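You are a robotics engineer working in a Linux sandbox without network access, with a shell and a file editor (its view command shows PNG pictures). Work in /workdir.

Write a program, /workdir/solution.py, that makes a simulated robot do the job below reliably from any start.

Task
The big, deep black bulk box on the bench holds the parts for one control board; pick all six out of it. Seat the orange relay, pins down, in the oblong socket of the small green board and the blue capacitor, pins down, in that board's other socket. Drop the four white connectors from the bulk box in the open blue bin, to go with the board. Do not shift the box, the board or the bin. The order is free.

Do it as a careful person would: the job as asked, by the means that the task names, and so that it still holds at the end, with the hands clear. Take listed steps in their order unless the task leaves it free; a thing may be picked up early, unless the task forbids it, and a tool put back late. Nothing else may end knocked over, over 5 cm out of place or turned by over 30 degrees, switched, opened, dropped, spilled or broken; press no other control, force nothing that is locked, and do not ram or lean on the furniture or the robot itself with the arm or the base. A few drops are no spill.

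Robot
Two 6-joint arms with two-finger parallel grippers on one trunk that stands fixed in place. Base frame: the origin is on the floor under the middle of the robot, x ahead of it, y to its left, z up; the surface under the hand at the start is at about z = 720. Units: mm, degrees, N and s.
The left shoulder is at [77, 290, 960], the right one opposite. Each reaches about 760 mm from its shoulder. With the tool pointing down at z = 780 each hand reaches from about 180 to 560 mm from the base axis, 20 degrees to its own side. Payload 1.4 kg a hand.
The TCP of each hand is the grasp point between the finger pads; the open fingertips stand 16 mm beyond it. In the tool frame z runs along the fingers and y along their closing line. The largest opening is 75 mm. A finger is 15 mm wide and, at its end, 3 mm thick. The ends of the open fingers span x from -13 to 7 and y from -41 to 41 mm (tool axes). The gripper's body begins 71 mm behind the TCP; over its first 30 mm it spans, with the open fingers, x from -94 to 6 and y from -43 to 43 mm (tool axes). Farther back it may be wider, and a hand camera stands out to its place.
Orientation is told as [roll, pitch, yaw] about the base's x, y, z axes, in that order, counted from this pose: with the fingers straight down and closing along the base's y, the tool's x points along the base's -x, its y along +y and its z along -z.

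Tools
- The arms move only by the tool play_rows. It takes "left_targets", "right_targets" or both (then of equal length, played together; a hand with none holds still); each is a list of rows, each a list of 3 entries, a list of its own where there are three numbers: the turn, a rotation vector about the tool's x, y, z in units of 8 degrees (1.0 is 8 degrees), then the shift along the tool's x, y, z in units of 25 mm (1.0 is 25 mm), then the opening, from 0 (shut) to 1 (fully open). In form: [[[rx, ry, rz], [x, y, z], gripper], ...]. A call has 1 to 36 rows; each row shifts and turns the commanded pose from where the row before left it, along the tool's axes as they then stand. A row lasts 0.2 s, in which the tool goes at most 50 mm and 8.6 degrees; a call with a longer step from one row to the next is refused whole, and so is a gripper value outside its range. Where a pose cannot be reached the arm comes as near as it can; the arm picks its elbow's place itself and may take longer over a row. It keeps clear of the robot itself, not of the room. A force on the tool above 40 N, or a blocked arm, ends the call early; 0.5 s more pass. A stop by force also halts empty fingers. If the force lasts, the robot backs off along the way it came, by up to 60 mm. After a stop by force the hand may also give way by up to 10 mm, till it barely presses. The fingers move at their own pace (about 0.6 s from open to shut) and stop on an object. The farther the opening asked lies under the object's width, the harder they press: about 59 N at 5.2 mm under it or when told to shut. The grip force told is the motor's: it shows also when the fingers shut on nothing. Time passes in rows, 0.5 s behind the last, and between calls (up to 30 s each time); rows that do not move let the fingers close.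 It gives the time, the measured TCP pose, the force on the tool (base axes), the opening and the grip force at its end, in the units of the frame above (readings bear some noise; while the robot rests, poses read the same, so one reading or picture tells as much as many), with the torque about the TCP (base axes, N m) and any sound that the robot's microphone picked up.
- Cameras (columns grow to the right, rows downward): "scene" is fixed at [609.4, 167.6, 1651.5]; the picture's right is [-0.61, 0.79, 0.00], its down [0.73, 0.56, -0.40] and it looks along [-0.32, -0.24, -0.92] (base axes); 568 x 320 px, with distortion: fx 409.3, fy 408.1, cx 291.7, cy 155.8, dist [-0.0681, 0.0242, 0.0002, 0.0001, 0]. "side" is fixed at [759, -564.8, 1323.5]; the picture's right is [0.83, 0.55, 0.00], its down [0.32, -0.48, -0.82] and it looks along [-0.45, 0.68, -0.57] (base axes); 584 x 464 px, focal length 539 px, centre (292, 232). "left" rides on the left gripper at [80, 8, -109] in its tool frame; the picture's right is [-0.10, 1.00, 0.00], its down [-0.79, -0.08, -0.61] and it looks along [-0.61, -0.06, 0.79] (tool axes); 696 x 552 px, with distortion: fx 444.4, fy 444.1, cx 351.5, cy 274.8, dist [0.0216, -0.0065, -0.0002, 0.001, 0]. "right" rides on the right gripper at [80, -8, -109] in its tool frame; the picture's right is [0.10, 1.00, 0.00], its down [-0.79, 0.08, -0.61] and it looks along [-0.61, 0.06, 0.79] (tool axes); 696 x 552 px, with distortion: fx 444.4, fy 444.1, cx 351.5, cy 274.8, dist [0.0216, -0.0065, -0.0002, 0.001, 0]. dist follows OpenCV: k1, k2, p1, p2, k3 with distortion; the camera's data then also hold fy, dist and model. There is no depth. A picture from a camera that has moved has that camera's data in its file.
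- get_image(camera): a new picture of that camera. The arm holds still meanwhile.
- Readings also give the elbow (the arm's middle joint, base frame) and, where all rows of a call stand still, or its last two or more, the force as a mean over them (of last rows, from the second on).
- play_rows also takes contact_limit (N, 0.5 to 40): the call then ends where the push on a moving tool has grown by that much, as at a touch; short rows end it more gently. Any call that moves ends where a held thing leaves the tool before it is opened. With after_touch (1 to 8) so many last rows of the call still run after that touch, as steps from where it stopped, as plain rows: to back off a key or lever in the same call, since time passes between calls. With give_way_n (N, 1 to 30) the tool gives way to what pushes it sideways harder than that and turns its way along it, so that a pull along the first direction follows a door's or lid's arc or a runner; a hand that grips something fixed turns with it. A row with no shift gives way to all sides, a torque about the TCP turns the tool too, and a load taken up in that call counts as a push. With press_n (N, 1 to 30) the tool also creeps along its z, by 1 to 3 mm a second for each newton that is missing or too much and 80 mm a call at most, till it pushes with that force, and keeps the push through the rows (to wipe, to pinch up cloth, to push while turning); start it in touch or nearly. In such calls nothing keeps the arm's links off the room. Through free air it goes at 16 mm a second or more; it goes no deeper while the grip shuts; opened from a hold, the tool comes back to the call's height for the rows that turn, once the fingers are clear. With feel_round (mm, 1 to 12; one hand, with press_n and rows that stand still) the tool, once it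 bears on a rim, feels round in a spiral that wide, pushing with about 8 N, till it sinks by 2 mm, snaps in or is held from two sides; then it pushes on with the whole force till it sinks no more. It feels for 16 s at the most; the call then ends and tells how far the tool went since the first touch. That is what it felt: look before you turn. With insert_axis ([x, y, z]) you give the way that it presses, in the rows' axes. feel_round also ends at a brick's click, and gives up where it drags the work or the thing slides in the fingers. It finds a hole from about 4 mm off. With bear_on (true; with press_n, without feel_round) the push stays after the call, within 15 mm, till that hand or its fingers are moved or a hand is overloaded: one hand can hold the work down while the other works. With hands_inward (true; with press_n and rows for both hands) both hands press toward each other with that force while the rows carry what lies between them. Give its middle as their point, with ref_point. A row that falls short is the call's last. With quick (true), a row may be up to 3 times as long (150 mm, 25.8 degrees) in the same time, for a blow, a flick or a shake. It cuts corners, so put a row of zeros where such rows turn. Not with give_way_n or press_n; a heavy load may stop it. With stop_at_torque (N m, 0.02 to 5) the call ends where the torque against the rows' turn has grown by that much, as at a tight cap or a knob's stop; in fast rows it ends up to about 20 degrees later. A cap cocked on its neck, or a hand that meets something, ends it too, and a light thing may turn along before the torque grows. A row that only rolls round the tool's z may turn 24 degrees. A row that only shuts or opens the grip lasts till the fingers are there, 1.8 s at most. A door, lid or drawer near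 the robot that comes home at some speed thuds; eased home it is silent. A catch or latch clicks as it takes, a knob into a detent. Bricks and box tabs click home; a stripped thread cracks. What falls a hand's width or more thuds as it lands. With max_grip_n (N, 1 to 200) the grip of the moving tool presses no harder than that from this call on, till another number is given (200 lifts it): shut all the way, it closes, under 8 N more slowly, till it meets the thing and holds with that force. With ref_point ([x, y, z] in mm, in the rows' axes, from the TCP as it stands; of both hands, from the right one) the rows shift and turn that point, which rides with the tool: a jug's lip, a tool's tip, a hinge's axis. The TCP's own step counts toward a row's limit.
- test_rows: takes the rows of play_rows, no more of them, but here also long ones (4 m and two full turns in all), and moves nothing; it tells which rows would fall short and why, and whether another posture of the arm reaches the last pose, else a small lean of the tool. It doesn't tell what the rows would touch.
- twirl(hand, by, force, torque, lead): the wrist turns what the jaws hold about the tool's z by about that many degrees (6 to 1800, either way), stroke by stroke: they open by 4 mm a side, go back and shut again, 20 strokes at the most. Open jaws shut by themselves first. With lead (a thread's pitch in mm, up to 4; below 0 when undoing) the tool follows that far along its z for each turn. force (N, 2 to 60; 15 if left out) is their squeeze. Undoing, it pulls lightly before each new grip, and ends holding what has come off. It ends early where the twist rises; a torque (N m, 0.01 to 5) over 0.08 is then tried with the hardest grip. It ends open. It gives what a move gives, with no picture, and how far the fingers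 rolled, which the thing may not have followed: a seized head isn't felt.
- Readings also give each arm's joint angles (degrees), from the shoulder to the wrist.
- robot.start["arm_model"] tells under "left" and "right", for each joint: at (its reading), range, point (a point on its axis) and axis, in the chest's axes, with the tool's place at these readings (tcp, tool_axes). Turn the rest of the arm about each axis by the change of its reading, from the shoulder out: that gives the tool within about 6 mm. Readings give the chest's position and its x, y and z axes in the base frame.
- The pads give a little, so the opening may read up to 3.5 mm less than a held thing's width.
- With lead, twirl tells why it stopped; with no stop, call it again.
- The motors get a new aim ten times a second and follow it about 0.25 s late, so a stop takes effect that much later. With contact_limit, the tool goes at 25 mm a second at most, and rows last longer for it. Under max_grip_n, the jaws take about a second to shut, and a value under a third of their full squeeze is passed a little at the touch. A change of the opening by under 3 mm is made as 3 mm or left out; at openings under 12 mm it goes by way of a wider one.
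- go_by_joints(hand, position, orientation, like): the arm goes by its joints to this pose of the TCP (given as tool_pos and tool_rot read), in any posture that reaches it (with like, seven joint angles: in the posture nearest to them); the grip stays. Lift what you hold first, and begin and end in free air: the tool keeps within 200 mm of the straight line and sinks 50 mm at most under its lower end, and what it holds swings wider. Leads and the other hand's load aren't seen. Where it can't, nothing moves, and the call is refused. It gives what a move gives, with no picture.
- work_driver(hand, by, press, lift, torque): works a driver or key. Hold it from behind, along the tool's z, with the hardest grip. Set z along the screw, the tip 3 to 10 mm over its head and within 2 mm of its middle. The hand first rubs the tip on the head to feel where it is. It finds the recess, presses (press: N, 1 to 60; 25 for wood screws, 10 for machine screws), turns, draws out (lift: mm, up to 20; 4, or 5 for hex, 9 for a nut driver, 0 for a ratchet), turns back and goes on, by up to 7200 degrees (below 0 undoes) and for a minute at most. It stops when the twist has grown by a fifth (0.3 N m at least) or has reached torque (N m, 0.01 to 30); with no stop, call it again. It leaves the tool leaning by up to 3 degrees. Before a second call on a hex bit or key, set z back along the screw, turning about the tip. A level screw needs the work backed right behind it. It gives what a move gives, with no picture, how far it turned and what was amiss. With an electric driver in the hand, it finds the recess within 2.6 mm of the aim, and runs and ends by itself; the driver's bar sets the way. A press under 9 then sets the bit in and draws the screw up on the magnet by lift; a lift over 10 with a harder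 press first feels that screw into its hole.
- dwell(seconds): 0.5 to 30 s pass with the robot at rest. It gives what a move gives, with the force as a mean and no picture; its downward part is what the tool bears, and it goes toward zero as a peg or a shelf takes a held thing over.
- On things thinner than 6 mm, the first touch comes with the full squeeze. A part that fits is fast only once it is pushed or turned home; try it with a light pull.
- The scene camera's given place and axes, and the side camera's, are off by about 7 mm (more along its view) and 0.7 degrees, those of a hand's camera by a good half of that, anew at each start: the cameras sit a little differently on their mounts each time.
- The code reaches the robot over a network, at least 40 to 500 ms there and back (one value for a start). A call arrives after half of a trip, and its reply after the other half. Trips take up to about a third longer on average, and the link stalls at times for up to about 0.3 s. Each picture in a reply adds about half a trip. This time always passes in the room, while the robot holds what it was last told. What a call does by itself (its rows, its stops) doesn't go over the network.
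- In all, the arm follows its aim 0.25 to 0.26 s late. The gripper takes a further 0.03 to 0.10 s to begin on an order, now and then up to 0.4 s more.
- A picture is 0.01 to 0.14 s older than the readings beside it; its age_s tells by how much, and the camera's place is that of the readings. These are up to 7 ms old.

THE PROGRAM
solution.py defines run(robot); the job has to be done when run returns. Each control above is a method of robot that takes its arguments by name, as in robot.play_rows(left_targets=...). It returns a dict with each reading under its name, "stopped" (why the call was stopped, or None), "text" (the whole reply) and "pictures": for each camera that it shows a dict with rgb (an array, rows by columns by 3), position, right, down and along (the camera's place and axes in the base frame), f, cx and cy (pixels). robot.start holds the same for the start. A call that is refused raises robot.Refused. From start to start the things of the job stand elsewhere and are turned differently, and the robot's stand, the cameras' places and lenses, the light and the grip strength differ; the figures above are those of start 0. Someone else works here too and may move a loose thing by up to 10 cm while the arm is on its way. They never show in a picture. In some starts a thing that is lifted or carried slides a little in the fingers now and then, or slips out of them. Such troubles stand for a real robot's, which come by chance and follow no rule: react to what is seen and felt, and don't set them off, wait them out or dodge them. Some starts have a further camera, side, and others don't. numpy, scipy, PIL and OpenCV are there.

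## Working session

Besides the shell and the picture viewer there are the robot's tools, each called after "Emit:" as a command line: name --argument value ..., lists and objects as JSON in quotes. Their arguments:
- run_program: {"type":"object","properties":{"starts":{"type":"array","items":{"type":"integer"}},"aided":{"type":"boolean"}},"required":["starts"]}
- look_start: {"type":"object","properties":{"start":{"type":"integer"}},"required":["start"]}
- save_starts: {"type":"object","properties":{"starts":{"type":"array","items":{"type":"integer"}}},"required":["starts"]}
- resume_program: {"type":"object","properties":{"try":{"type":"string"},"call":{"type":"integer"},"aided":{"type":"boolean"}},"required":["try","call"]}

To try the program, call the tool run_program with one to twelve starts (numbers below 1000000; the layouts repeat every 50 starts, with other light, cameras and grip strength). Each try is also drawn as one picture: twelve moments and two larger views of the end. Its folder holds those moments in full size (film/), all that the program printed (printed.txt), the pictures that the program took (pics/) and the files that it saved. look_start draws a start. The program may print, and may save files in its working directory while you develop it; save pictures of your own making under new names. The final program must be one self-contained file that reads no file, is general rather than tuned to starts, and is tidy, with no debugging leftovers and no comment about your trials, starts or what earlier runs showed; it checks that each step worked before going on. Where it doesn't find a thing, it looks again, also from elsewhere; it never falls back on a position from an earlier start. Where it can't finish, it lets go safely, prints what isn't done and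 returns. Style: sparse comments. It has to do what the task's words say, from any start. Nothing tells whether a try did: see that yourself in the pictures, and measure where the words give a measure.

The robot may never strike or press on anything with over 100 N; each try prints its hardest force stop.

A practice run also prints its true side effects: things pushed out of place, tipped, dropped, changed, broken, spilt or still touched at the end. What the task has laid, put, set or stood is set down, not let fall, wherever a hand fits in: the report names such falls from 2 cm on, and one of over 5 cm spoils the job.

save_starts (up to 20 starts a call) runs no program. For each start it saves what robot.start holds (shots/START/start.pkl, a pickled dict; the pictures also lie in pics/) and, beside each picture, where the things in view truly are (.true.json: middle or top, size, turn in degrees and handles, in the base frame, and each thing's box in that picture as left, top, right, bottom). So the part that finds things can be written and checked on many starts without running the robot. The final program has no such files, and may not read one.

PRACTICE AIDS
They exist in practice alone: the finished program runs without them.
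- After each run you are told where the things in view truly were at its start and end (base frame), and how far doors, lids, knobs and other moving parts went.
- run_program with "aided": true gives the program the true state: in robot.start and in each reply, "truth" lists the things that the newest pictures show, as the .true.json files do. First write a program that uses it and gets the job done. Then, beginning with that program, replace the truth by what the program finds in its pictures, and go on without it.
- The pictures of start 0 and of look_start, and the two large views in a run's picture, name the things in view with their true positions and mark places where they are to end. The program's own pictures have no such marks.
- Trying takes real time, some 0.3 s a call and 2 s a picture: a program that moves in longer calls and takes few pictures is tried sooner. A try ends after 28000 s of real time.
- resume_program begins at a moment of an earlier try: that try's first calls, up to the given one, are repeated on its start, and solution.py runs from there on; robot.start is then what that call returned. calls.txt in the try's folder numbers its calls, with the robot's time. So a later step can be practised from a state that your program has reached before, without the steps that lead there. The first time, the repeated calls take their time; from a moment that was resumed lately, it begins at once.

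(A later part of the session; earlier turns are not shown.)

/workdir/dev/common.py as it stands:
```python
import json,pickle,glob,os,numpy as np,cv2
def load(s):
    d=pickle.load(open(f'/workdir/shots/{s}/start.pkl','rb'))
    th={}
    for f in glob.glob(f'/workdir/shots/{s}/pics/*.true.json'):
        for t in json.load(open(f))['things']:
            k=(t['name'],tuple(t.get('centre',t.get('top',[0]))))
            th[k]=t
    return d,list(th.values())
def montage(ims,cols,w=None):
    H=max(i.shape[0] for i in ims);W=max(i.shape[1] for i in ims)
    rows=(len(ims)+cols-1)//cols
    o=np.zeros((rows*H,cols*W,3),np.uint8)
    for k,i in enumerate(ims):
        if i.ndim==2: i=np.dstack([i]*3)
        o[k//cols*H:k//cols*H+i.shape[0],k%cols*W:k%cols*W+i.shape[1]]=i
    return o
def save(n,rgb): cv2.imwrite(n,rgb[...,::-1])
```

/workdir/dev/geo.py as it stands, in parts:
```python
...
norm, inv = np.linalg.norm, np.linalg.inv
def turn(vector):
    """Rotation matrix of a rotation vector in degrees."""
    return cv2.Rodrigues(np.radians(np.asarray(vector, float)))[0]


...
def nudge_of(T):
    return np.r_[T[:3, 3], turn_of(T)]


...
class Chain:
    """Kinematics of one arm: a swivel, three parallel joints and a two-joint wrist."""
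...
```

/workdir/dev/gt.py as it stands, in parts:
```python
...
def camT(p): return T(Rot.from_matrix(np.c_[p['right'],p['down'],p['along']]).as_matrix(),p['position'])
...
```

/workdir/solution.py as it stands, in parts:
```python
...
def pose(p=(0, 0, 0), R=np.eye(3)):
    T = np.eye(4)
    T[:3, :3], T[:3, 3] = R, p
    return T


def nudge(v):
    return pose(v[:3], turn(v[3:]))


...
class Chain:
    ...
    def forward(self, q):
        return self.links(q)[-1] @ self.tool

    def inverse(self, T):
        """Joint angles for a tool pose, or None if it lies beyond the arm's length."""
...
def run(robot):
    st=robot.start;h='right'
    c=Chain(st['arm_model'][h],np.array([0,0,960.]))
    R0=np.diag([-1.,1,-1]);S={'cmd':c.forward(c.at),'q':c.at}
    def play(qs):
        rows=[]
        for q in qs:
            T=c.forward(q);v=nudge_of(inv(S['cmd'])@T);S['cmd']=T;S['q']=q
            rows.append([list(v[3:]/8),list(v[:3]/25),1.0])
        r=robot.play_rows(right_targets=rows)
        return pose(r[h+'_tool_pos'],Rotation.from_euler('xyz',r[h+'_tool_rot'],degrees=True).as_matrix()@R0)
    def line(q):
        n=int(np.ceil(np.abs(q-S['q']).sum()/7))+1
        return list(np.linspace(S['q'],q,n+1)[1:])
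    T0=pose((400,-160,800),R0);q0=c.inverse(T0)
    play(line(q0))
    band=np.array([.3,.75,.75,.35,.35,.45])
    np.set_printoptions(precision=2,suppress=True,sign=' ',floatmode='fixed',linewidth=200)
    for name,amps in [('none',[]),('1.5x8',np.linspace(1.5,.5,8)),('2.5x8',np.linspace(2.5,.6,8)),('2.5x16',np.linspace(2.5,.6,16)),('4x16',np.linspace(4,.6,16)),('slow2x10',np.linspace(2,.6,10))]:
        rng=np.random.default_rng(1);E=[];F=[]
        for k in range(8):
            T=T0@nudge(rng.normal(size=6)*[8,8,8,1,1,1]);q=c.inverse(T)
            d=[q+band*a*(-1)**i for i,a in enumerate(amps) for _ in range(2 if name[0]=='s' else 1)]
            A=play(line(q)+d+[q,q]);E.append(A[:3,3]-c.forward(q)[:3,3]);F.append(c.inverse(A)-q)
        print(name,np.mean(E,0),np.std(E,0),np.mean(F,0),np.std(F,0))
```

Emit:
run_program --starts '[1,2]' --aided true

```text
start 1: the program crashed; ended at 41 s after 18 calls; force stops 0; side effects: none; picture: runs/004_start1/film.png
truly, at the start (base frame, mm): orange relay middle [360.0, 55.0, 736.0], turned -90.0 degrees; green board relay socket top [375.0, -125.0, 728.0], turned -15.0 degrees; blue capacitor middle [420.0, 55.0, 738.0], turned -90.0 degrees; green board capacitor socket top [433.0, -141.0, 728.0], turned -15.0 degrees; white connector middle [420.0, 150.0, 732.0], turned -70.0 degrees; blue parts bin middle [595.0, -40.0, 745.0], turned -90.0 degrees; white connector middle [425.0, 110.0, 732.0], turned -20.0 degrees; white connector middle [365.0, 150.0, 732.0], turned -90.0 degrees; white connector middle [360.0, 110.0, 732.0], turned -45.0 degrees; green control board middle [406.0, -146.0, 727.0], turned -15.0 degrees; black bulk box middle [380.0, 110.0, 762.0], turned 0.0 degrees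; sponge middle [580.0, -210.0, 736.0]; board brush middle [560.0, 130.0, 736.0], turned 0.0 degrees; parts scale tare button middle [554.0, 235.0, 739.0], slid to -0.0 (shut 0.0, open 2.0); flux remover spray button middle [670.0, 135.0, 862.0], slid to -0.0 (shut 0.0, open 3.0); job card middle [400.0, 450.0, 720.0], turned -90.0 degrees
truly, at the end (base frame, mm): orange relay middle [360.0, 55.0, 736.0], turned -90.0 degrees; green board relay socket top [375.0, -125.0, 728.0], turned -15.0 degrees; blue capacitor middle [420.0, 55.0, 738.0], turned -90.0 degrees; green board capacitor socket top [433.0, -141.0, 728.0], turned -15.0 degrees; white connector middle [420.0, 150.0, 732.0], turned -70.0 degrees; blue parts bin middle [595.0, -40.0, 745.0], turned -90.0 degrees; white connector middle [425.0, 110.0, 732.0], turned -20.0 degrees; white connector middle [365.0, 150.0, 732.0], turned -90.0 degrees; white connector middle [360.0, 110.0, 732.0], turned -45.0 degrees; green control board middle [406.0, -146.0, 727.0], turned -15.0 degrees; sponge middle [580.0, -210.0, 736.0]; black bulk box middle [380.0, 110.0, 762.0], turned 0.0 degrees; board brush middle [560.0, 130.0, 736.0], turned 0.0 degrees; tub lid middle [750.0, -210.0, 776.0], turned -90.0 degrees; parts tub middle [750.0, -210.0, 749.0], turned -90.0 degrees; print button middle [750.0, 7.0, 784.0], slid to -0.0 (shut 0.0, open 3.0)
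truly, parts that move: parts scale tare button slides from 0 (shut) to 2 (open) mm: -0 at the start, -0 to -0 on the way, -0 at the end; flux remover spray button slides from 0 (shut) to 3 (open) mm: -0 at the start, -0 to -0 on the way, -0 at the end; print button slides from 0 (shut) to 3 (open) mm: -0 at the start, -0 to -0 on the way, -0 at the end
none [-0.94 -0.32  0.73] [ 1.54  1.38  2.51] [ 0.03 -0.36  0.44 -0.18  0.08  0.04] [ 0.20  0.60  0.43  0.32  0.34  0.34]
1.5x8 [-0.97 -0.10 -0.80] [ 0.85  0.28  1.01] [ 0.04  0.04  0.18 -0.07  0.01 -0.02] [ 0.06  0.14  0.21  0.16  0.04  0.07]
Traceback (most recent call last):
  File "solution.py", line 114, in run
    A=play(line(q)+d+[q,q]);E.append(A[:3,3]-c.forward(q)[:3,3]);F.append(c.inverse(A)-q)
  File "solution.py", line 100, in play
    r=robot.play_rows(right_targets=rows)
Refused: row 4 steps farther than a row can; nothing moved

start 2: the program crashed; ended at 40 s after 18 calls; force stops 0; side effects: none; picture: runs/004_start2/film.png
truly, at the start (base frame, mm): orange relay middle [360.0, 55.0, 736.0], turned -90.0 degrees; green board relay socket top [439.0, -152.0, 728.0], turned 144.0 degrees; blue capacitor middle [420.0, 55.0, 738.0], turned -90.0 degrees; green board capacitor socket top [391.0, -117.0, 728.0], turned 144.0 degrees; white connector middle [420.0, 150.0, 732.0], turned -70.0 degrees; blue parts bin middle [595.0, -40.0, 745.0], turned -90.0 degrees; white connector middle [425.0, 110.0, 732.0], turned -20.0 degrees; white connector middle [365.0, 150.0, 732.0], turned -90.0 degrees; white connector middle [360.0, 110.0, 732.0], turned -45.0 degrees; black bulk box middle [380.0, 110.0, 762.0], turned 0.0 degrees; green control board middle [418.0, -122.0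, 727.0], turned 144.0 degrees; parts scale tare button middle [554.0, 235.0, 739.0], slid to -0.0 (shut 0.0, open 2.0); board brush middle [560.0, 130.0, 736.0], turned 0.0 degrees; job card middle [400.0, 450.0, 720.0], turned -90.0 degrees; flux remover spray button middle [670.0, 135.0, 862.0], slid to -0.0 (shut 0.0, open 3.0); sponge middle [580.0, -210.0, 736.0]
truly, at the end (base frame, mm): orange relay middle [360.0, 55.0, 736.0], turned -90.0 degrees; green board relay socket top [439.0, -152.0, 728.0], turned 144.0 degrees; blue capacitor middle [420.0, 55.0, 738.0], turned -90.0 degrees; green board capacitor socket top [391.0, -117.0, 728.0], turned 144.0 degrees; white connector middle [420.0, 150.0, 732.0], turned -70.0 degrees; blue parts bin middle [595.0, -40.0, 745.0], turned -90.0 degrees; white connector middle [425.0, 110.0, 732.0], turned -20.0 degrees; white connector middle [365.0, 150.0, 732.0], turned -90.0 degrees; white connector middle [360.0, 110.0, 732.0], turned -45.0 degrees; green control board middle [418.0, -122.0, 727.0], turned 144.0 degrees; sponge middle [580.0, -210.0, 736.0]; black bulk box middle [380.0, 110.0, 762.0], turned 0.0 degrees; parts scale tare button middle [554.0, 235.0, 739.0], slid to -0.0 (shut 0.0, open 2.0); board brush middle [560.0, 130.0, 736.0], turned 0.0 degrees; job card middle [400.0, 450.0, 720.0], turned -90.0 degrees; tub lid middle [750.0, -210.0, 776.0], turned -90.0 degrees
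truly, parts that move: parts scale tare button slides from 0 (shut) to 2 (open) mm: -0 at the start, -0 to -0 on the way, -0 at the end; flux remover spray button slides from 0 (shut) to 3 (open) mm: -0 at the start, -0 to -0 on the way, -0 at the end
none [-0.89  0.01  0.66] [ 0.96  1.53  2.70] [ 0.06 -0.33  0.39 -0.18  0.02 -0.05] [ 0.25  0.51  0.27  0.21  0.43  0.31]
1.5x8 [-0.80  0.26 -0.54] [ 1.47  0.98  1.45] [ 0.09  0.03  0.11 -0.04  0.04  0.04] [ 0.07  0.10  0.30  0.13  0.09  0.11]
Traceback (most recent call last):
  File "solution.py", line 114, in run
    A=play(line(q)+d+[q,q]);E.append(A[:3,3]-c.forward(q)[:3,3]);F.append(c.inverse(A)-q)
  File "solution.py", line 100, in play
    r=robot.play_rows(right_targets=rows)
Refused: row 4 steps farther than a row can; nothing moved
```

```bash
cd /workdir/dev; python3 - <<'E'
s=open('../solution.py').read()
s=s[:s.index("    for name,amps in")]+'''
    sg=np.array([1,1,1,-1,1,1])
    band=np.array([.3,.65,.55,.4,.35,.45])
    for name,k,n in [('3x2',3,2),('3x6',3,6),('3x14',3,14),('4.5x4',4.5,4),('4.5x14',4.5,14)]:
        rng=np.random.default_rng(1);E=[];F=[];G=[]
        for i in range(7):
            T=T0@nudge(rng.normal(size=6)*[4,4,4,1,1,1]);q=c.inverse(T)
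            b=q-sg*band*k
            A=play(line(b)+[b]+list(np.linspace(b,q,n+1)[1:])+[q]);E.append(A[:3,3]-c.forward(q)[:3,3]);F.append(c.inverse(A)-q)
            if i<4:
                g=[]
                for d in (2,4,8):
                    q2=c.inverse(pose(-Z*d)@T);B=play(list(np.linspace(S['q'],q2,3)[1:]));g+=list(B[:3,3]-A[:3,3])
                G.append(g)
        print(name,np.mean(E,0),np.std(E,0),np.mean(F,0),np.std(F,0))
        print('    down',np.mean(G,0),np.std(G,0))
    sg=np.array([1,1,-1,1,1,1])
    for name,amps in [('2.5x16',np.linspace(2.5,.6,16)),('slow2x12',np.linspace(2,.6,12))]:
        rng=np.random.default_rng(1);E=[];F=[]
        for k in range(6):
            T=T0@nudge(rng.normal(size=6)*[4,4,4,1,1,1]);q=c.inverse(T)
            d=[q+sg*band*a*(-1)**i for i,a in enumerate(amps) for _ in range(2 if name[0]=='s' else 1)]
            A=play(line(q)+d+[q,q]);E.append(A[:3,3]-c.forward(q)[:3,3]);F.append(c.inverse(A)-q)
        print(name,np.mean(E,0),np.std(E,0),np.mean(F,0),np.std(F,0))
'''
open('../solution.py','w').write(s)
E
```

```text
(no output)
```

Emit:
run_program --starts '[2]' --aided true

```text
start 2: the program ran to its end; ended at 239 s after 108 calls; force stops 0; side effects: none; picture: runs/005_start2/film.png
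truly, at the start (base frame, mm): orange relay middle [360.0, 55.0, 736.0], turned -90.0 degrees; green board relay socket top [439.0, -152.0, 728.0], turned 144.0 degrees; blue capacitor middle [420.0, 55.0, 738.0], turned -90.0 degrees; green board capacitor socket top [391.0, -117.0, 728.0], turned 144.0 degrees; white connector middle [420.0, 150.0, 732.0], turned -70.0 degrees; blue parts bin middle [595.0, -40.0, 745.0], turned -90.0 degrees; white connector middle [425.0, 110.0, 732.0], turned -20.0 degrees; white connector middle [365.0, 150.0, 732.0], turned -90.0 degrees; white connector middle [360.0, 110.0, 732.0], turned -45.0 degrees; black bulk box middle [380.0, 110.0, 762.0], turned 0.0 degrees; green control board middle [418.0, -122.0, 727.0], turned 144.0 degrees; parts scale tare button middle [554.0, 235.0, 739.0], slid to -0.0 (shut 0.0, open 2.0); board brush middle [560.0, 130.0, 736.0], turned 0.0 degrees; job card middle [400.0, 450.0, 720.0], turned -90.0 degrees; flux remover spray button middle [670.0, 135.0, 862.0], slid to -0.0 (shut 0.0, open 3.0); sponge middle [580.0, -210.0, 736.0]
truly, at the end (base frame, mm): orange relay middle [360.0, 55.0, 736.0], turned -90.0 degrees; green board relay socket top [439.0, -152.0, 728.0], turned 144.0 degrees; blue capacitor middle [420.0, 55.0, 738.0], turned -90.0 degrees; green board capacitor socket top [391.0, -117.0, 728.0], turned 144.0 degrees; white connector middle [420.0, 150.0, 732.0], turned -70.0 degrees; blue parts bin middle [595.0, -40.0, 745.0], turned -90.0 degrees; white connector middle [425.0, 110.0, 732.0], turned -20.0 degrees; white connector middle [365.0, 150.0, 732.0], turned -90.0 degrees; white connector middle [360.0, 110.0, 732.0], turned -45.0 degrees; green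 control board middle [418.0, -122.0, 727.0], turned 144.0 degrees; sponge middle [580.0, -210.0, 736.0]; black bulk box middle [380.0, 110.0, 762.0], turned 0.0 degrees; parts scale tare button middle [554.0, 235.0, 739.0], slid to -0.0 (shut 0.0, open 2.0); board brush middle [560.0, 130.0, 736.0], turned 0.0 degrees; job card middle [400.0, 450.0, 720.0], turned -90.0 degrees; flux remover spray button middle [670.0, 135.0, 862.0], slid to -0.0 (shut 0.0, open 3.0)
truly, parts that move: parts scale tare button slides from 0 (shut) to 2 (open) mm: -0 at the start, -0 to -0 on the way, -0 at the end; flux remover spray button slides from 0 (shut) to 3 (open) mm: -0 at the start, -0 to -0 on the way, -0 at the end
3x2 [ 3.22 -0.05  4.73] [ 0.60  0.61  0.84] [-0.26 -0.67 -0.19  0.01 -0.25 -0.21] [ 0.11  0.20  0.16  0.15  0.15  0.13]
    down [-0.38 -0.05 -2.50 -0.42  0.07 -3.77  0.00  0.07 -7.78] [ 0.68  0.42  1.51  0.57  0.28  1.70  0.21  0.33  1.25]
3x6 [ 2.20  0.41  4.01] [ 0.76  0.64  0.52] [-0.14 -0.64 -0.03 -0.06 -0.22 -0.10] [ 0.12  0.10  0.17  0.11  0.09  0.15]
    down [-0.77 -0.05 -1.38 -0.48  0.10 -3.35  0.25  0.35 -7.20] [ 0.75  0.36  0.51  0.44  0.48  0.54  0.99  0.47  0.90]
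3x14 [ 1.50  0.45  4.79] [ 0.74  0.60  0.51] [-0.08 -0.85  0.13 -0.02 -0.19 -0.11] [ 0.06  0.13  0.17  0.11  0.09  0.17]
    down [-0.35  0.05 -1.28  0.08  0.30 -2.48 -0.45  0.17 -6.92] [ 0.32  0.34  0.48  0.08  0.29  0.77  0.36  0.36  0.41]
4.5x4 [ 0.87 -0.22  5.53] [ 0.66  1.01  0.74] [-0.17 -1.03  0.27  0.08 -0.27 -0.23] [ 0.13  0.27  0.35  0.26  0.06  0.11]
    down [-0.40  0.08 -1.65 -0.45  0.60 -3.85  0.70  1.18 -7.60] [ 0.51  0.20  0.54  0.39  0.45  0.75  1.18  0.78  1.21]
4.5x14 [ 0.35 -0.34  3.98] [ 1.21  0.43  0.44] [-0.17 -1.08  0.74 -0.45 -0.27 -0.14] [ 0.06  0.22  0.39  0.24  0.08  0.13]
    down [-0.18  0.22 -1.72 -0.20  0.30 -2.70  0.32  0.82 -7.10] [ 0.26  0.26  0.58  0.25  0.19  0.47  0.86  0.24  0.83]
2.5x16 [-3.25 -1.19 -0.95] [ 0.64  0.32  0.66] [-0.01 -0.53  1.19 -0.62  0.01  0.12] [ 0.05  0.03  0.15  0.15  0.05  0.09]
slow2x12 [-3.49 -0.76 -0.75] [ 1.32  0.33  0.34] [ 0.05 -0.58  1.23 -0.62 -0.00  0.15] [ 0.06  0.10  0.25  0.14  0.05  0.15]
```

```bash
cd /workdir/dev; head -c 900 ../runs/005_start2/calls.txt; cat > t2.py <<'E'
from geo import *
from common import *
d=load(1)[0];R0=np.diag([-1.,1,-1])
c=Chain(d['arm_model']['right'],np.array([0,0,960.]))
def P(p,r): return pose(p,Rotation.from_euler('xyz',r,degrees=True).as_matrix()@R0)
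LL=pickle.load(open('../runs/003_start1/log.pkl','rb'))
L=[l for l in LL if l[0]=='move']
np.set_printoptions(precision=2,suppress=True,sign=' ',floatmode='fixed',linewidth=200)
for hyp in (0,1):
    A=P(d['right_tool_pos'],d['right_tool_rot']);mine=A.copy();cmd=A.copy();D=[]
    for k,l in enumerate(L):
        T=P(l[1],l[2]);dT=inv(mine)@T;mine=T
        if hyp==0: cmd=cmd@dT
        else:
            R=A[:3,:3];cmd=pose(cmd[:3,3]+R@dT[:3,3],R@dT[:3,:3]@R.T@cmd[:3,:3])
        B=P(l[3]['right_tool_pos'],l[3]['right_tool_rot'])
        if 39<=k<69: D.append(np.r_[c.inverse(cmd)-c.inverse(B),c.inverse(B)-c.inverse(A)])
        A=B
    D=np.array(D)
    for s in(1,-1): print(hyp,s,np.array([D[D[:,6+j]*s>2,j].mean() for j in range(6)]),np.array([D[D[:,6+j]*s>2,j].std() for j in range(6)]))
from gt import camT
C=inv(c.tool)@camT(d['pictures']['right'])
for a,b in list(zip(LL,LL[1:]))[40:70]:
    if b[0]=='pic': print(c.inverse(camT(b[3]['pictures']['right'])@inv(C))-c.inverse(P(a[3]['right_tool_pos'],a[3]['right_tool_rot'])),c.inverse(P(a[1],a[2]))-c.inverse(camT(b[3]['pictures']['right'])@inv(C)))
E
python3 t2.py
```

```text
1 3.0 s play_rows
2 5.0 s play_rows
3 5.9 s play_rows
4 6.9 s play_rows
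5 7.8 s play_rows
6 9.8 s play_rows
7 10.8 s play_rows
8 11.7 s play_rows
9 12.7 s play_rows
10 14.9 s play_rows
11 15.8 s play_rows
12 16.8 s play_rows
13 17.8 s play_rows
14 19.7 s play_rows
15 20.7 s play_rows
16 21.6 s play_rows
17 22.6 s play_rows
18 24.6 s play_rows
19 26.5 s play_rows
20 28.5 s play_rows
21 31.3 s play_rows
22 32.2 s play_rows
23 33.2 s play_rows
24 34.1 s play_rows
25 36.9 s play_rows
26 37.9 s play_rows
27 38.9 s play_rows
28 39.9 s play_rows
29 42.6 s play_rows
30 43.6 s play_rows
31 44.5 s play_rows
32 45.5 s play_rows
33 48.3 s play_rows
34 49.2 s play_rows
35 50.2 s play_rows
36 51.1 s play_rows
37 53.9 s play_rows
38 56.7 s play_rows
39 59.4 s play_rows
40 63.8 s play_rows
41 64.8 s play_rows
42 65.7 s play_rows
43 66.7 s play_rows
44 71.0 s play_rows
45 72.0 s play_rows
46 73.0 s play_0 1 [ 0.09  0.84  0.50  0.27  0.35  0.37] [ 0.07  0.45  0.32  0.48  0.18  0.10]
0 -1 [-0.25 -0.61 -0.62 -0.28 -0.40 -0.44] [ 0.20  0.33  0.82  0.27  0.10  0.18]
1 1 [ 0.45  0.19  2.01 -1.56  1.04  0.46] [ 0.28  0.92  1.55  1.98  0.70  0.55]
1 -1 [ 0.02 -0.95  1.30 -1.94  0.08 -0.06] [ 0.29  0.91  1.88  1.82  0.73  0.46]
[ 0.09 -0.00  0.09 -0.11  0.04  0.05] [ 0.04 -0.29 -0.12  0.01  0.51  0.29]
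[ 0.05  0.13 -0.26  0.20 -0.21  0.04] [ 0.16  0.59 -0.20 -0.12 -0.28 -0.32]
[ 0.04  0.07  0.05 -0.07 -0.05  0.05] [-0.10 -1.05  0.75 -0.21  0.05 -0.45]
[ 0.10  0.19 -0.24  0.03  0.05  0.18] [ 0.00  0.62 -0.39  0.32  0.08  0.12]
[ 0.09  0.08 -0.09 -0.06  0.07  0.04] [ 0.12 -0.60  0.60 -0.10 -0.39 -0.44]
[ 0.09  0.06 -0.14  0.06  0.01  0.03] [ 0.21  0.65 -0.53 -0.25  0.08  0.32]
[ 0.01  0.15 -0.27  0.02  0.06 -0.03] [ 0.03  0.50 -0.03 -0.10 -0.35  0.45]
[-0.06  0.19 -0.31  0.10  0.09  0.05] [ 0.22  0.17 -0.62  0.63  0.29  0.42]
[-0.03  0.55 -0.82  0.40 -0.16 -0.11] [-0.02  0.88 -0.73  0.44 -0.27 -0.34]
[ 0.16  0.14 -0.14 -0.04 -0.01  0.01] [-0.06 -0.84  0.56 -0.41  0.64 -0.39]
[ 0.12  0.13 -0.01 -0.14  0.05  0.04] [-0.32 -0.95  0.75 -0.78 -0.35 -0.64]
[ 0.04  0.12 -0.18 -0.01  0.07  0.08] [ 0.04  0.78 -0.53  0.36 -0.25 -0.16]
[ 0.04  0.07 -0.09  0.10 -0.03  0.07] [ 0.04 -0.79  0.33 -0.23  0.08 -0.39]
[ 0.01 -0.01  0.08  0.01  0.02 -0.04] [-0.33 -0.96  1.12 -0.76 -0.51 -0.57]
[ 0.03  0.04  0.01 -0.00 -0.07  0.01] [-0.06  0.23 -0.10  0.03  0.17  0.36]
```

```bash
cd /workdir/dev; python3 - <<'E'
s=open('../solution.py').read()
s=s[:s.index("    sg=np.array([1,1,1,-1,1,1])")]+'''
    def rd(r): return pose(r[h+'_tool_pos'],Rotation.from_euler('xyz',r[h+'_tool_rot'],degrees=True).as_matrix()@R0)
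    out=[]
    sg=np.array([1,1,-1,-1,1,1]);band=np.array([.3,.65,.55,.4,.35,.45])
    for i in range(5):
        r=robot.dwell(seconds=0.5);print(r['time'],r[h+'_tool_pos'],r[h+'_tool_rot'])
    for t in list(np.arange(0,6,.25))+list(np.arange(6,-3,-.25))+list(np.arange(-3,3,.25)):
        q=q0+sg*band*t;A=play([q]);out.append(np.r_[q-q0,c.inverse(A)-q0])
    np.save('ramp.npy',out)
    print(robot.test_rows(right_targets=[[[0,0,0],[0,0,0],1]]))
    print(robot.test_rows(right_targets=[[[0,0,0],[-12,0,0],1]]))
    play(line(c.inverse(pose((330,-230,780),R0))))
    r=robot.play_rows(right_targets=[[[0,0,0],[0,0,.2],.3]]*14,contact_limit=6);print(r['stopped'],'|',r['text'])
    for k in range(3):
        r=robot.play_rows(right_targets=[[[0,0,0],[0,0,0],.3]]*2);print(r[h+'_tool_pos'],r[h+'_tool_rot'],r[h+'_ft_force'])
    for d in [2]*6+[-3]*10:
        r=robot.play_rows(right_targets=[[[0,0,0],[0,0,d/25],.3]]+[[[0,0,0],[0,0,0],.3]]*2);print(d,r[h+'_tool_pos'],r[h+'_tool_rot'],r[h+'_ft_force'])
'''
open('../solution.py','w').write(s)
E
```

```text
(no output)
```

Emit:
run_program --starts '[2]' --aided true

```text
start 2: the program ran to its end; ended at 101 s after 113 calls; force stops 0; side effects: none; picture: runs/006_start2/film.png
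truly, at the start (base frame, mm): orange relay middle [360.0, 55.0, 736.0], turned -90.0 degrees; green board relay socket top [439.0, -152.0, 728.0], turned 144.0 degrees; blue capacitor middle [420.0, 55.0, 738.0], turned -90.0 degrees; green board capacitor socket top [391.0, -117.0, 728.0], turned 144.0 degrees; white connector middle [420.0, 150.0, 732.0], turned -70.0 degrees; blue parts bin middle [595.0, -40.0, 745.0], turned -90.0 degrees; white connector middle [425.0, 110.0, 732.0], turned -20.0 degrees; white connector middle [365.0, 150.0, 732.0], turned -90.0 degrees; white connector middle [360.0, 110.0, 732.0], turned -45.0 degrees; black bulk box middle [380.0, 110.0, 762.0], turned 0.0 degrees; green control board middle [418.0, -122.0, 727.0], turned 144.0 degrees; parts scale tare button middle [554.0, 235.0, 739.0], slid to -0.0 (shut 0.0, open 2.0); board brush middle [560.0, 130.0, 736.0], turned 0.0 degrees; job card middle [400.0, 450.0, 720.0], turned -90.0 degrees; flux remover spray button middle [670.0, 135.0, 862.0], slid to -0.0 (shut 0.0, open 3.0); sponge middle [580.0, -210.0, 736.0]
truly, at the end (base frame, mm): orange relay middle [360.0, 55.0, 736.0], turned -90.0 degrees; green board relay socket top [439.0, -152.0, 728.0], turned 144.0 degrees; blue capacitor middle [420.0, 55.0, 738.0], turned -90.0 degrees; green board capacitor socket top [391.0, -117.0, 728.0], turned 144.0 degrees; white connector middle [420.0, 150.0, 732.0], turned -70.0 degrees; blue parts bin middle [595.0, -40.0, 745.0], turned -90.0 degrees; white connector middle [425.0, 110.0, 732.0], turned -20.0 degrees; white connector middle [365.0, 150.0, 732.0], turned -90.0 degrees; white connector middle [360.0, 110.0, 732.0], turned -45.0 degrees; green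 control board middle [418.0, -122.0, 727.0], turned 144.0 degrees; black bulk box middle [380.0, 110.0, 762.0], turned 0.0 degrees; sponge middle [580.0, -210.0, 736.0]; parts scale tare button middle [554.0, 235.0, 739.0], slid to -0.0 (shut 0.0, open 2.0); board brush middle [560.0, 130.0, 736.0], turned 0.0 degrees; job card middle [400.0, 450.0, 720.0], turned -90.0 degrees; flux remover spray button middle [670.0, 135.0, 862.0], slid to -0.0 (shut 0.0, open 3.0)
truly, parts that move: parts scale tare button slides from 0 (shut) to 2 (open) mm: -0 at the start, -0 to -0 on the way, -0 at the end; flux remover spray button slides from 0 (shut) to 3 (open) mm: -0 at the start, -0 to -0 on the way, -0 at the end
entre': [750.0, -210.0, 776.0], 'size': [96.0, 96.0, 10.0], 'yaw': -90.0, 'tilt': 0, 'foot_top_z': [771.0, 781.0]}, {'name': 'job card', 'centre': [400.0, 450.0, 720.0], 'size': [127.0, 76.0, 0.0], 'yaw': -90.0, 'tilt': 0, 'foot_top_z': [720.0, 720.0]}], 'pictures': {}}
stopped in row 11 (right hand): the force on the tool changed by as much as was asked; the commanded pose now lies on the row's line, as far along as the tool got | time: 79.1
left_tool_pos: [337.4, 204.7, 962.0]
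left_tool_rot: [-0.7, -0.2, 0.0]
left_ft_force: [-0.6, 0.1, -0.4]
left_torque: [-0.01, -0.01, 0.03]
left_gripper_width: 75.0
left_gripper_force: 0.0
left_joint angles: [16.2, 13.5, 0.0, 93.6, 72.6, 89.4, 16.2]
left_elbow: [137.9, 276.8, 1217.0]
right_tool_pos: [332.4, -229.0, 735.9]
right_tool_rot: [0.0, -0.3, -0.1]
right_ft_force: [1.3, 0.8, 0.4]
right_torque: [0.02, 0.03, -0.01]
right_gripper_width: 22.6
right_gripper_force: 0.0
right_joint angles: [12.7, 34.7, 0.0, 121.8, 23.2, 90.1, 12.7]
right_elbow: [226.0, -263.0, 1177.0]
right joints allow a turn about the tool's z of: [110.0, -140.0]
chest position: [-0.1, -0.1, 960.2]
chest axes: [[1.0, 0.0, 0.0], [0.0, 1.0, 0.0], [0.0, 0.0, 1.0]]
stopped in row 11 (right hand): the force on the tool changed by as much as was asked; the commanded pose now lies on the row's line, as far along as the tool got
[331.9, -229.2, 735.9] [-0.1, -0.2, -0.1] [-1.9, -0.9, 0.8]
[332.1, -229.2, 735.9] [-0.1, -0.3, -0.1] [-0.4, 0.2, -0.2]
[332.1, -229.2, 735.9] [-0.1, -0.3, -0.1] [-0.3, 0.9, 0.0]
2 [332.2, -228.9, 735.8] [-0.1, -0.3, 0.0] [-2.0, -0.1, 1.1]
2 [332.3, -229.1, 735.7] [-0.1, -0.3, -0.1] [-1.1, -1.0, 3.1]
2 [332.3, -229.0, 735.7] [-0.1, -0.3, 0.0] [-1.2, 0.0, 4.4]
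2 [332.3, -229.0, 735.6] [-0.1, -0.3, 0.0] [-2.3, -0.3, 4.1]
2 [332.3, -228.9, 735.5] [-0.1, -0.3, 0.0] [-2.9, -1.1, 8.2]
2 [332.3, -228.9, 735.4] [-0.1, -0.3, 0.0] [-3.5, -1.5, 9.9]
-3 [332.3, -229.0, 735.5] [-0.1, -0.3, 0.0] [-2.3, 0.0, 6.4]
-3 [332.3, -228.8, 735.6] [-0.1, -0.3, 0.0] [-1.7, 0.0, 4.6]
-3 [332.1, -228.5, 735.8] [-0.1, -0.3, 0.0] [0.5, -0.1, 1.3]
-3 [332.0, -228.8, 736.0] [-0.1, -0.2, 0.0] [0.4, -0.1, -0.4]
-3 [328.6, -229.7, 737.1] [-0.2, 0.3, 0.0] [2.4, 1.3, -2.3]
-3 [327.9, -230.4, 739.0] [-0.2, 0.5, -0.1] [1.4, 0.1, -1.6]
-3 [327.4, -230.5, 741.9] [-0.2, 0.6, -0.1] [1.3, 0.2, -2.5]
-3 [327.5, -229.8, 745.8] [-0.2, 0.5, 0.0] [1.4, 0.2, -2.2]
-3 [327.3, -230.3, 747.9] [-0.2, 0.6, 0.0] [0.9, -0.2, -2.0]
-3 [327.2, -230.1, 751.0] [-0.2, 0.5, 0.0] [0.6, 0.2, -2.9]
```

```bash
cd /workdir/dev; head -9 ../runs/006_start2/printed.txt | cut -c1-700; python3 -c "
import numpy as np,cv2
D=np.load('../runs/006_start2/ramp.npy')
im=np.full((600,1200,3),255,'u1')
for j in range(6):
    o=np.array([j%3*400+150,j//3*300+150]);s=200/abs(D[:,j]).max()*np.sign(D[5,j])
    P=(np.c_[D[:,j]*s,-(D[:,j]-D[:,6+j])*120]+o).astype(int)
    for g in(-1,-.5,0,.5,1): cv2.line(im,(o[0]-120,int(o[1]+g*120)),(o[0]+220,int(o[1]+g*120)),(200,200,200))
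    cv2.polylines(im,[P],False,(255,0,0));[cv2.circle(im,tuple(p),2,(0,0,255),-1) for p in P]
cv2.imwrite('/tmp/a.png',im)"
```

```text
4.0 [401.0, -157.6, 804.3] [0.5, -0.6, 0.0]
5.1 [401.0, -157.6, 804.2] [0.5, -0.6, 0.0]
6.2 [400.9, -157.7, 804.2] [0.5, -0.6, 0.0]
7.2 [400.9, -157.8, 804.1] [0.5, -0.5, 0.0]
8.3 [400.9, -157.8, 804.1] [0.5, -0.5, 0.0]
{'stopped': None, 'text': 'every row is in reach', 'every row is in reach': '', 'truth': [{'name': 'orange relay', 'centre': [360.0, 55.0, 736.0], 'size': [29.0, 15.0, 24.0], 'yaw': -90.0, 'tilt': 0, 'foot_top_z': [724.0, 748.0]}, {'name': 'green board relay socket', 'top': [439.0, -152.0, 728.0], 'size': [32.0, 18.0], 'yaw': 144.0}, {'name': 'blue capacitor', 'centre': [420.0, 55.0, 738.0], 'size': [18.0, 18.0, 28.0], 'yaw': -90.0, 'tilt': 0, 'foot_top_z': [724.0, 752.0]}, {'name': 'green board capacitor socket', 'top': [391.0, -117.0, 728.0], 'size': [20.0, 20.0], 'yaw': 144.0}, {'name': 'white connector', 'centre': [420.0, 150.0, 732.0], 'size': [18.0, 14.0, 16.0], 'yaw': -70.0, 'tilt': 0
{'stopped': None, 'text': "right hand would fall short: row 1 (row 1: the arm can't take that pose from this posture; short by 178.0 mm and 0.0 degrees; no clear posture reaches the last pose from here)", 'right hand would fall short': "row 1 (row 1: the arm can't take that pose from this posture; short by 178.0 mm and 0.0 degrees; no clear posture reaches the last pose from here)", 'truth': [{'name': 'orange relay', 'centre': [360.0, 55.0, 736.0], 'size': [29.0, 15.0, 24.0], 'yaw': -90.0, 'tilt': 0, 'foot_top_z': [724.0, 748.0]}, {'name': 'green board relay socket', 'top': [439.0, -152.0, 728.0], 'size': [32.0, 18.0], 'yaw': 144.0}, {'name': 'blue capacitor', 'centre': [420.0, 55.0, 738.0],
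stopped in row 11 (right hand): the force on the tool changed by as much as was asked; the commanded pose now lies on the row's line, as far along as the tool got | time: 79.1
left_tool_pos: [337.4, 204.7, 962.0]
```

View /tmp/a.png

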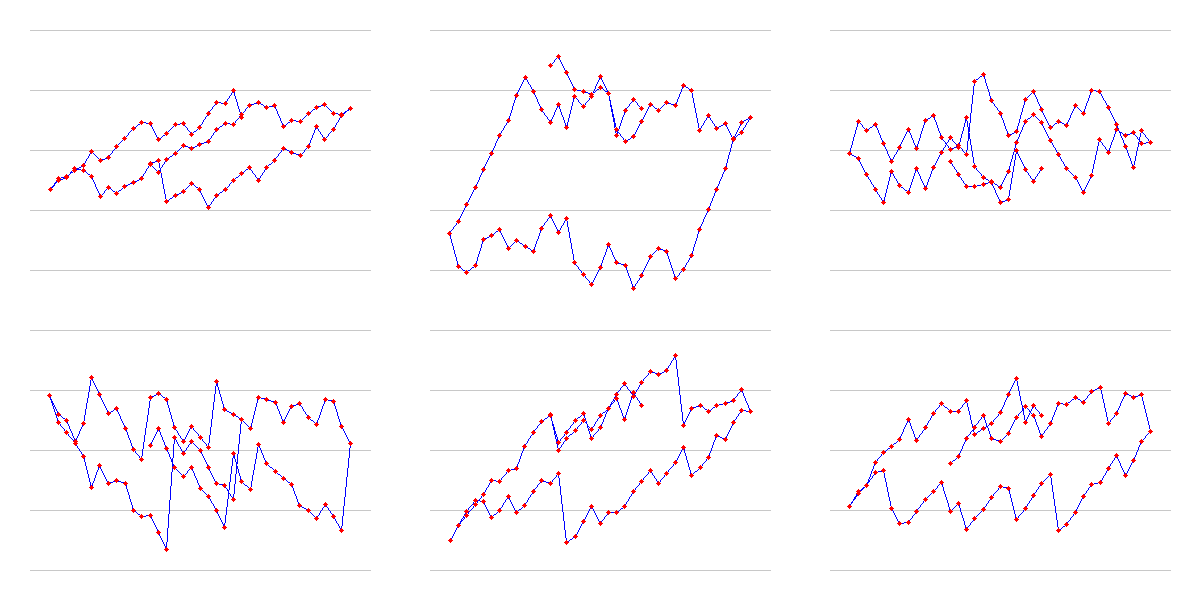

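```bash
cd /workdir/dev; python3 -c "
from geo import *
from common import *
d=load(2)[0];R0=np.diag([-1.,1,-1])
c=Chain(d['arm_model']['right'],np.array([0,0,960.]))
q0=c.inverse(pose((400,-160,800),R0))
D=np.load('../runs/006_start2/ramp.npy')
E=np.array([nudge_of(inv(c.forward(q0+r[:6]))@c.forward(q0+r[6:])) for r in D])
im=np.full((500,1200,3),255,'u1')
for j in range(6):
    o=np.array([j%3*400+20,j//3*250+125]);s=25 if j<3 else 100
    P=(np.c_[np.arange(len(E))*4.2,-E[:,j]*s]+o).astype(int)
    for g in range(-4,5): cv2.line(im,(o[0],int(o[1]+g*25)),(o[0]+360,int(o[1]+g*25)),(200,200,200))
    cv2.polylines(im,[P],False,(255,0,0));[cv2.circle(im,tuple(p),2,(0,0,255),-1) for p in P]
cv2.imwrite('/tmp/a.png',im)"
```

```text
(no output)
```

View /tmp/a.png

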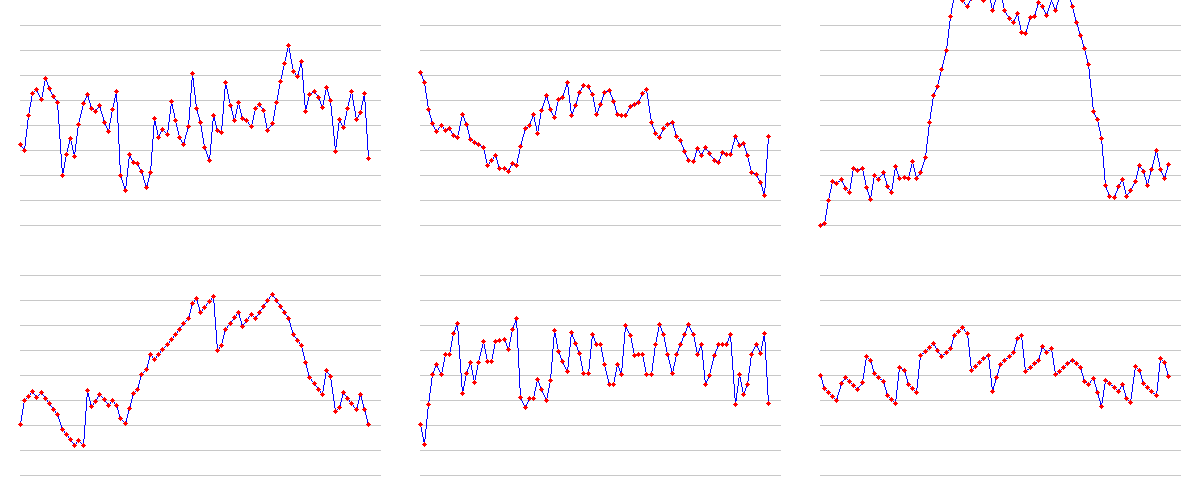

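```bash
cd /workdir/dev; cat geo.py - > ../solution.py <<'E'
import pickle
def run(robot):
    st=robot.start;R0=np.diag([-1.,1,-1]);log=[]
    tr={t['name']:t for t in st['truth']}
    box=np.array(tr['black bulk box']['centre']);board=np.array(tr['green control board']['centre'])
    C={h:Chain(st['arm_model'][h],np.array([0,0,960.])) for h in('left','right')}
    S={h:C[h].at for h in C}
    def go(h,T,g=1.0,pic=True):
        c=C[h];q=c.inverse(T)
        if q is None or (q<c.range[:,0]+2).any() or (q>c.range[:,1]-2).any() or q[2]<30: return False
        n=int(np.ceil(np.abs(q-S[h]).sum()/8))+1
        qs=list(np.linspace(S[h],q,n+1))+[q,q];S[h]=q
        rows=[]
        for a,b in zip(qs,qs[1:]):
            v=nudge_of(inv(c.forward(a))@c.forward(b));rows.append([list(v[3:]/8),list(v[:3]/25),g])
        for i in range(0,len(rows),36): r=robot.play_rows(**{h+'_targets':rows[i:i+36]})
        if r['stopped']: print(r['stopped'])
        if pic: log.append((h,r[h+'_gripper_width'],robot.get_image(camera=h)['pictures'][h]))
        return True
    rng=np.random.default_rng(0)
    def around(h,c,n,yaws,dist,zmin):
        for yaw in np.linspace(*yaws,n):
            for _ in range(50):
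                R=turn(Z*yaw)@turn([rng.uniform(-10,10),rng.uniform(-22,8),0])@R0;d=rng.uniform(*dist)
                p=c-R@np.array([-0.25*d+40+rng.uniform(-15,15),rng.uniform(-25,25),d])
                if p[2]>zmin and go(h,pose(p,R)): break
    parts=box+[10,-10,-30]
    go('left',pose((280,380,960),R0))
    around('right',board,8,(-60,110),(120,260),850)
    around('right',parts+[0,-30,0],7,(110,-20),(110,220),845)
    go('right',pose((430,-120,930),turn(Z*35)@turn(-Y*20)@R0))
    go('right',pose((280,-330,960),R0))
    around('left',parts,10,(-110,60),(110,260),845)
    go('left',pose((440,70,950),turn(-Z*35)@turn(-Y*20)@R0))
    go('left',pose((340,0,930),turn(-Z*60)@turn(-Y*15)@R0))
    go('left',pose(parts+[-5,-25,130],turn(-Z*0)@R0))
    go('left',pose(parts+[-5,-25,75],turn(-Z*0)@R0),.5)
    go('left',pose(parts+[-15,-25,55],turn(-Z*0)@R0),.5)
    go('left',pose(parts+[-15,-25,55],turn(Z*40)@R0),.5)
    log.append(('side',0,robot.get_image(camera='side')['pictures']['side']))
    pickle.dump((st,log),open('log.pkl','wb'))
E
```

```text
(no output)
```

Emit:
run_program --starts '[1,9,18]' --aided true

```text
start 1: the program ran to its end; ended at 128 s after 69 calls; force stops 0; side effects: none; picture: runs/007_start1/film.png
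truly, at the start (base frame, mm): orange relay middle [360.0, 55.0, 736.0], turned -90.0 degrees; green board relay socket top [375.0, -125.0, 728.0], turned -15.0 degrees; blue capacitor middle [420.0, 55.0, 738.0], turned -90.0 degrees; green board capacitor socket top [433.0, -141.0, 728.0], turned -15.0 degrees; white connector middle [420.0, 150.0, 732.0], turned -70.0 degrees; blue parts bin middle [595.0, -40.0, 745.0], turned -90.0 degrees; white connector middle [425.0, 110.0, 732.0], turned -20.0 degrees; white connector middle [365.0, 150.0, 732.0], turned -90.0 degrees; white connector middle [360.0, 110.0, 732.0], turned -45.0 degrees; green control board middle [406.0, -146.0, 727.0], turned -15.0 degrees; black bulk box middle [380.0, 110.0, 762.0], turned 0.0 degrees; sponge middle [580.0, -210.0, 736.0]; board brush middle [560.0, 130.0, 736.0], turned 0.0 degrees; parts scale tare button middle [554.0, 235.0, 739.0], slid to -0.0 (shut 0.0, open 2.0); flux remover spray button middle [670.0, 135.0, 862.0], slid to -0.0 (shut 0.0, open 3.0); job card middle [400.0, 450.0, 720.0], turned -90.0 degrees
truly, at the end (base frame, mm): orange relay middle [360.0, 55.0, 736.0], turned -90.0 degrees; green board relay socket top [375.0, -125.0, 728.0], turned -15.0 degrees; blue capacitor middle [420.0, 55.0, 738.0], turned -90.0 degrees; green board capacitor socket top [433.0, -141.0, 728.0], turned -15.0 degrees; white connector middle [420.0, 150.0, 732.0], turned -70.0 degrees; blue parts bin middle [595.0, -40.0, 745.0], turned -90.0 degrees; white connector middle [425.0, 110.0, 732.0], turned -20.0 degrees; white connector middle [365.0, 150.0, 732.0], turned -90.0 degrees; white connector middle [360.0, 110.0, 732.0], turned -45.0 degrees; black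 bulk box middle [380.0, 110.0, 762.0], turned 0.0 degrees; board brush middle [560.0, 130.0, 736.0], turned 0.0 degrees; green control board middle [406.0, -146.0, 727.0], turned -15.0 degrees; parts scale tare button middle [554.0, 235.0, 739.0], slid to -0.0 (shut 0.0, open 2.0); flux remover can middle [670.0, 135.0, 785.0], turned -90.0 degrees; flux remover spray button middle [670.0, 135.0, 862.0], slid to -0.0 (shut 0.0, open 3.0); parts scale middle [640.0, 290.0, 729.0], turned -90.0 degrees
truly, parts that move: parts scale tare button slides from 0 (shut) to 2 (open) mm: -0 at the start, -0 to -0 on the way, -0 at the end; flux remover spray button slides from 0 (shut) to 3 (open) mm: -0 at the start, -0 to -0 on the way, -0 at the end; label printer switch turns from 0 (shut) to 60 (open) degrees: 0 at the start, 0 to 0 on the way, 0 at the end

start 9: the program ran to its end; ended at 137 s after 69 calls; force stops 0; side effects: none; picture: runs/007_start9/film.png
truly, at the start (base frame, mm): orange relay middle [360.0, 55.0, 736.0], turned -90.0 degrees; green board relay socket top [426.0, -258.0, 728.0], turned 139.0 degrees; blue capacitor middle [420.0, 55.0, 738.0], turned -90.0 degrees; green board capacitor socket top [380.0, -219.0, 728.0], turned 139.0 degrees; white connector middle [420.0, 150.0, 732.0], turned -70.0 degrees; blue parts bin middle [595.0, -40.0, 745.0], turned -90.0 degrees; white connector middle [425.0, 110.0, 732.0], turned -20.0 degrees; white connector middle [365.0, 150.0, 732.0], turned -90.0 degrees; white connector middle [360.0, 110.0, 732.0], turned -45.0 degrees; black bulk box middle [380.0, 110.0, 762.0], turned 0.0 degrees; board brush middle [560.0, 130.0, 736.0], turned 0.0 degrees; green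 control board middle [407.0, -226.0, 727.0], turned 139.0 degrees; parts scale tare button middle [554.0, 235.0, 739.0], slid to -0.0 (shut 0.0, open 2.0); flux remover spray button middle [670.0, 135.0, 862.0], slid to -0.0 (shut 0.0, open 3.0); job card middle [400.0, 450.0, 720.0], turned -90.0 degrees; flux remover can middle [670.0, 135.0, 785.0], turned -90.0 degrees
truly, at the end (base frame, mm): orange relay middle [360.0, 55.0, 736.0], turned -90.0 degrees; green board relay socket top [426.0, -258.0, 728.0], turned 139.0 degrees; blue capacitor middle [420.0, 55.0, 738.0], turned -90.0 degrees; green board capacitor socket top [380.0, -219.0, 728.0], turned 139.0 degrees; white connector middle [420.0, 150.0, 732.0], turned -70.0 degrees; blue parts bin middle [595.0, -40.0, 745.0], turned -90.0 degrees; white connector middle [425.0, 110.0, 732.0], turned -20.0 degrees; white connector middle [365.0, 150.0, 732.0], turned -90.0 degrees; white connector middle [360.0, 110.0, 732.0], turned -45.0 degrees; black bulk box middle [380.0, 110.0, 762.0], turned 0.0 degrees; board brush middle [560.0, 130.0, 736.0], turned 0.0 degrees; parts scale tare button middle [554.0, 235.0, 739.0], slid to -0.0 (shut 0.0, open 2.0); green control board middle [407.0, -226.0, 727.0], turned 139.0 degrees; flux remover can middle [670.0, 135.0, 785.0], turned -90.0 degrees; flux remover spray button middle [670.0, 135.0, 862.0], slid to -0.0 (shut 0.0, open 3.0); parts scale middle [640.0, 290.0, 729.0], turned -90.0 degrees
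truly, parts that move: parts scale tare button slides from 0 (shut) to 2 (open) mm: -0 at the start, -0 to -0 on the way, -0 at the end; flux remover spray button slides from 0 (shut) to 3 (open) mm: -0 at the start, -0 to -0 on the way, -0 at the end; label printer switch turns from 0 (shut) to 60 (open) degrees: 0 at the start, 0 to 0 on the way, 0 at the end

start 18: the program ran to its end; ended at 135 s after 69 calls; force stops 0; side effects: none; picture: runs/007_start18/film.png
truly, at the start (base frame, mm): orange relay middle [410.0, 105.0, 736.0], turned -90.0 degrees; green board relay socket top [419.0, -172.0, 728.0], turned -155.0 degrees; blue capacitor middle [470.0, 105.0, 738.0], turned -90.0 degrees; green board capacitor socket top [364.0, -198.0, 728.0], turned -155.0 degrees; white connector middle [470.0, 200.0, 732.0], turned -70.0 degrees; blue parts bin middle [645.0, 10.0, 745.0], turned -90.0 degrees; white connector middle [475.0, 160.0, 732.0], turned -20.0 degrees; white connector middle [415.0, 200.0, 732.0], turned -90.0 degrees; white connector middle [410.0, 160.0, 732.0], turned -45.0 degrees; black bulk box middle [430.0, 160.0, 762.0], turned 0.0 degrees; green control board middle [382.0, -176.0, 727.0], turned -155.0 degrees; parts scale tare button middle [604.0, 285.0, 739.0], slid to -0.0 (shut 0.0, open 2.0); board brush middle [610.0, 180.0, 736.0], turned 0.0 degrees; job card middle [450.0, 500.0, 720.0], turned -90.0 degrees; flux remover spray button middle [720.0, 185.0, 862.0], slid to -0.0 (shut 0.0, open 3.0); flux remover can middle [720.0, 185.0, 785.0], turned -90.0 degrees
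truly, at the end (base frame, mm): orange relay middle [410.0, 105.0, 736.0], turned -90.0 degrees; green board relay socket top [419.0, -172.0, 728.0], turned -155.0 degrees; blue capacitor middle [470.0, 105.0, 738.0], turned -90.0 degrees; green board capacitor socket top [364.0, -198.0, 728.0], turned -155.0 degrees; white connector middle [470.0, 200.0, 732.0], turned -70.0 degrees; blue parts bin middle [645.0, 10.0, 745.0], turned -90.0 degrees; white connector middle [475.0, 160.0, 732.0], turned -20.0 degrees; white connector middle [415.0, 200.0, 732.0], turned -90.0 degrees; white connector middle [410.0, 160.0, 732.0], turned -45.0 degrees; black bulk box middle [430.0, 160.0, 762.0], turned 0.0 degrees; board brush middle [610.0, 180.0, 736.0], turned 0.0 degrees; parts scale tare button middle [604.0, 285.0, 739.0], slid to -0.0 (shut 0.0, open 2.0); green control board middle [382.0, -176.0, 727.0], turned -155.0 degrees; flux remover can middle [720.0, 185.0, 785.0], turned -90.0 degrees; flux remover spray button middle [720.0, 185.0, 862.0], slid to -0.0 (shut 0.0, open 3.0); parts scale middle [690.0, 340.0, 729.0], turned -90.0 degrees
truly, parts that move: parts scale tare button slides from 0 (shut) to 2 (open) mm: -0 at the start, -0 to -0 on the way, -0 at the end; flux remover spray button slides from 0 (shut) to 3 (open) mm: -0 at the start, -0 to -0 on the way, -0 at the end; top cabinet drawer slides from 0 (shut) to 420 (open) mm: 0 at the start, 0 to 0 on the way, 0 at the end
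```

```bash
cd /workdir/dev; python3 -c "
from common import *
ims=[];big=[]
for s in (1,9,18):
    st,L=pickle.load(open(f'../runs/007_start{s}/log.pkl','rb'))
    ims.append(cv2.resize(L[-3][2]['rgb'][0:300,170:520],None,fx=1.8,fy=1.8,interpolation=cv2.INTER_CUBIC))
    big+=[cv2.resize(L[i][2]['rgb'][:450],(472,305),interpolation=cv2.INTER_AREA) for i in (9,15,20,26)]
a=np.hstack(ims);b=montage(big,4)
save('/tmp/a.png',np.vstack([a[:,:1888],b]))
"
```

```text
(no output)
```

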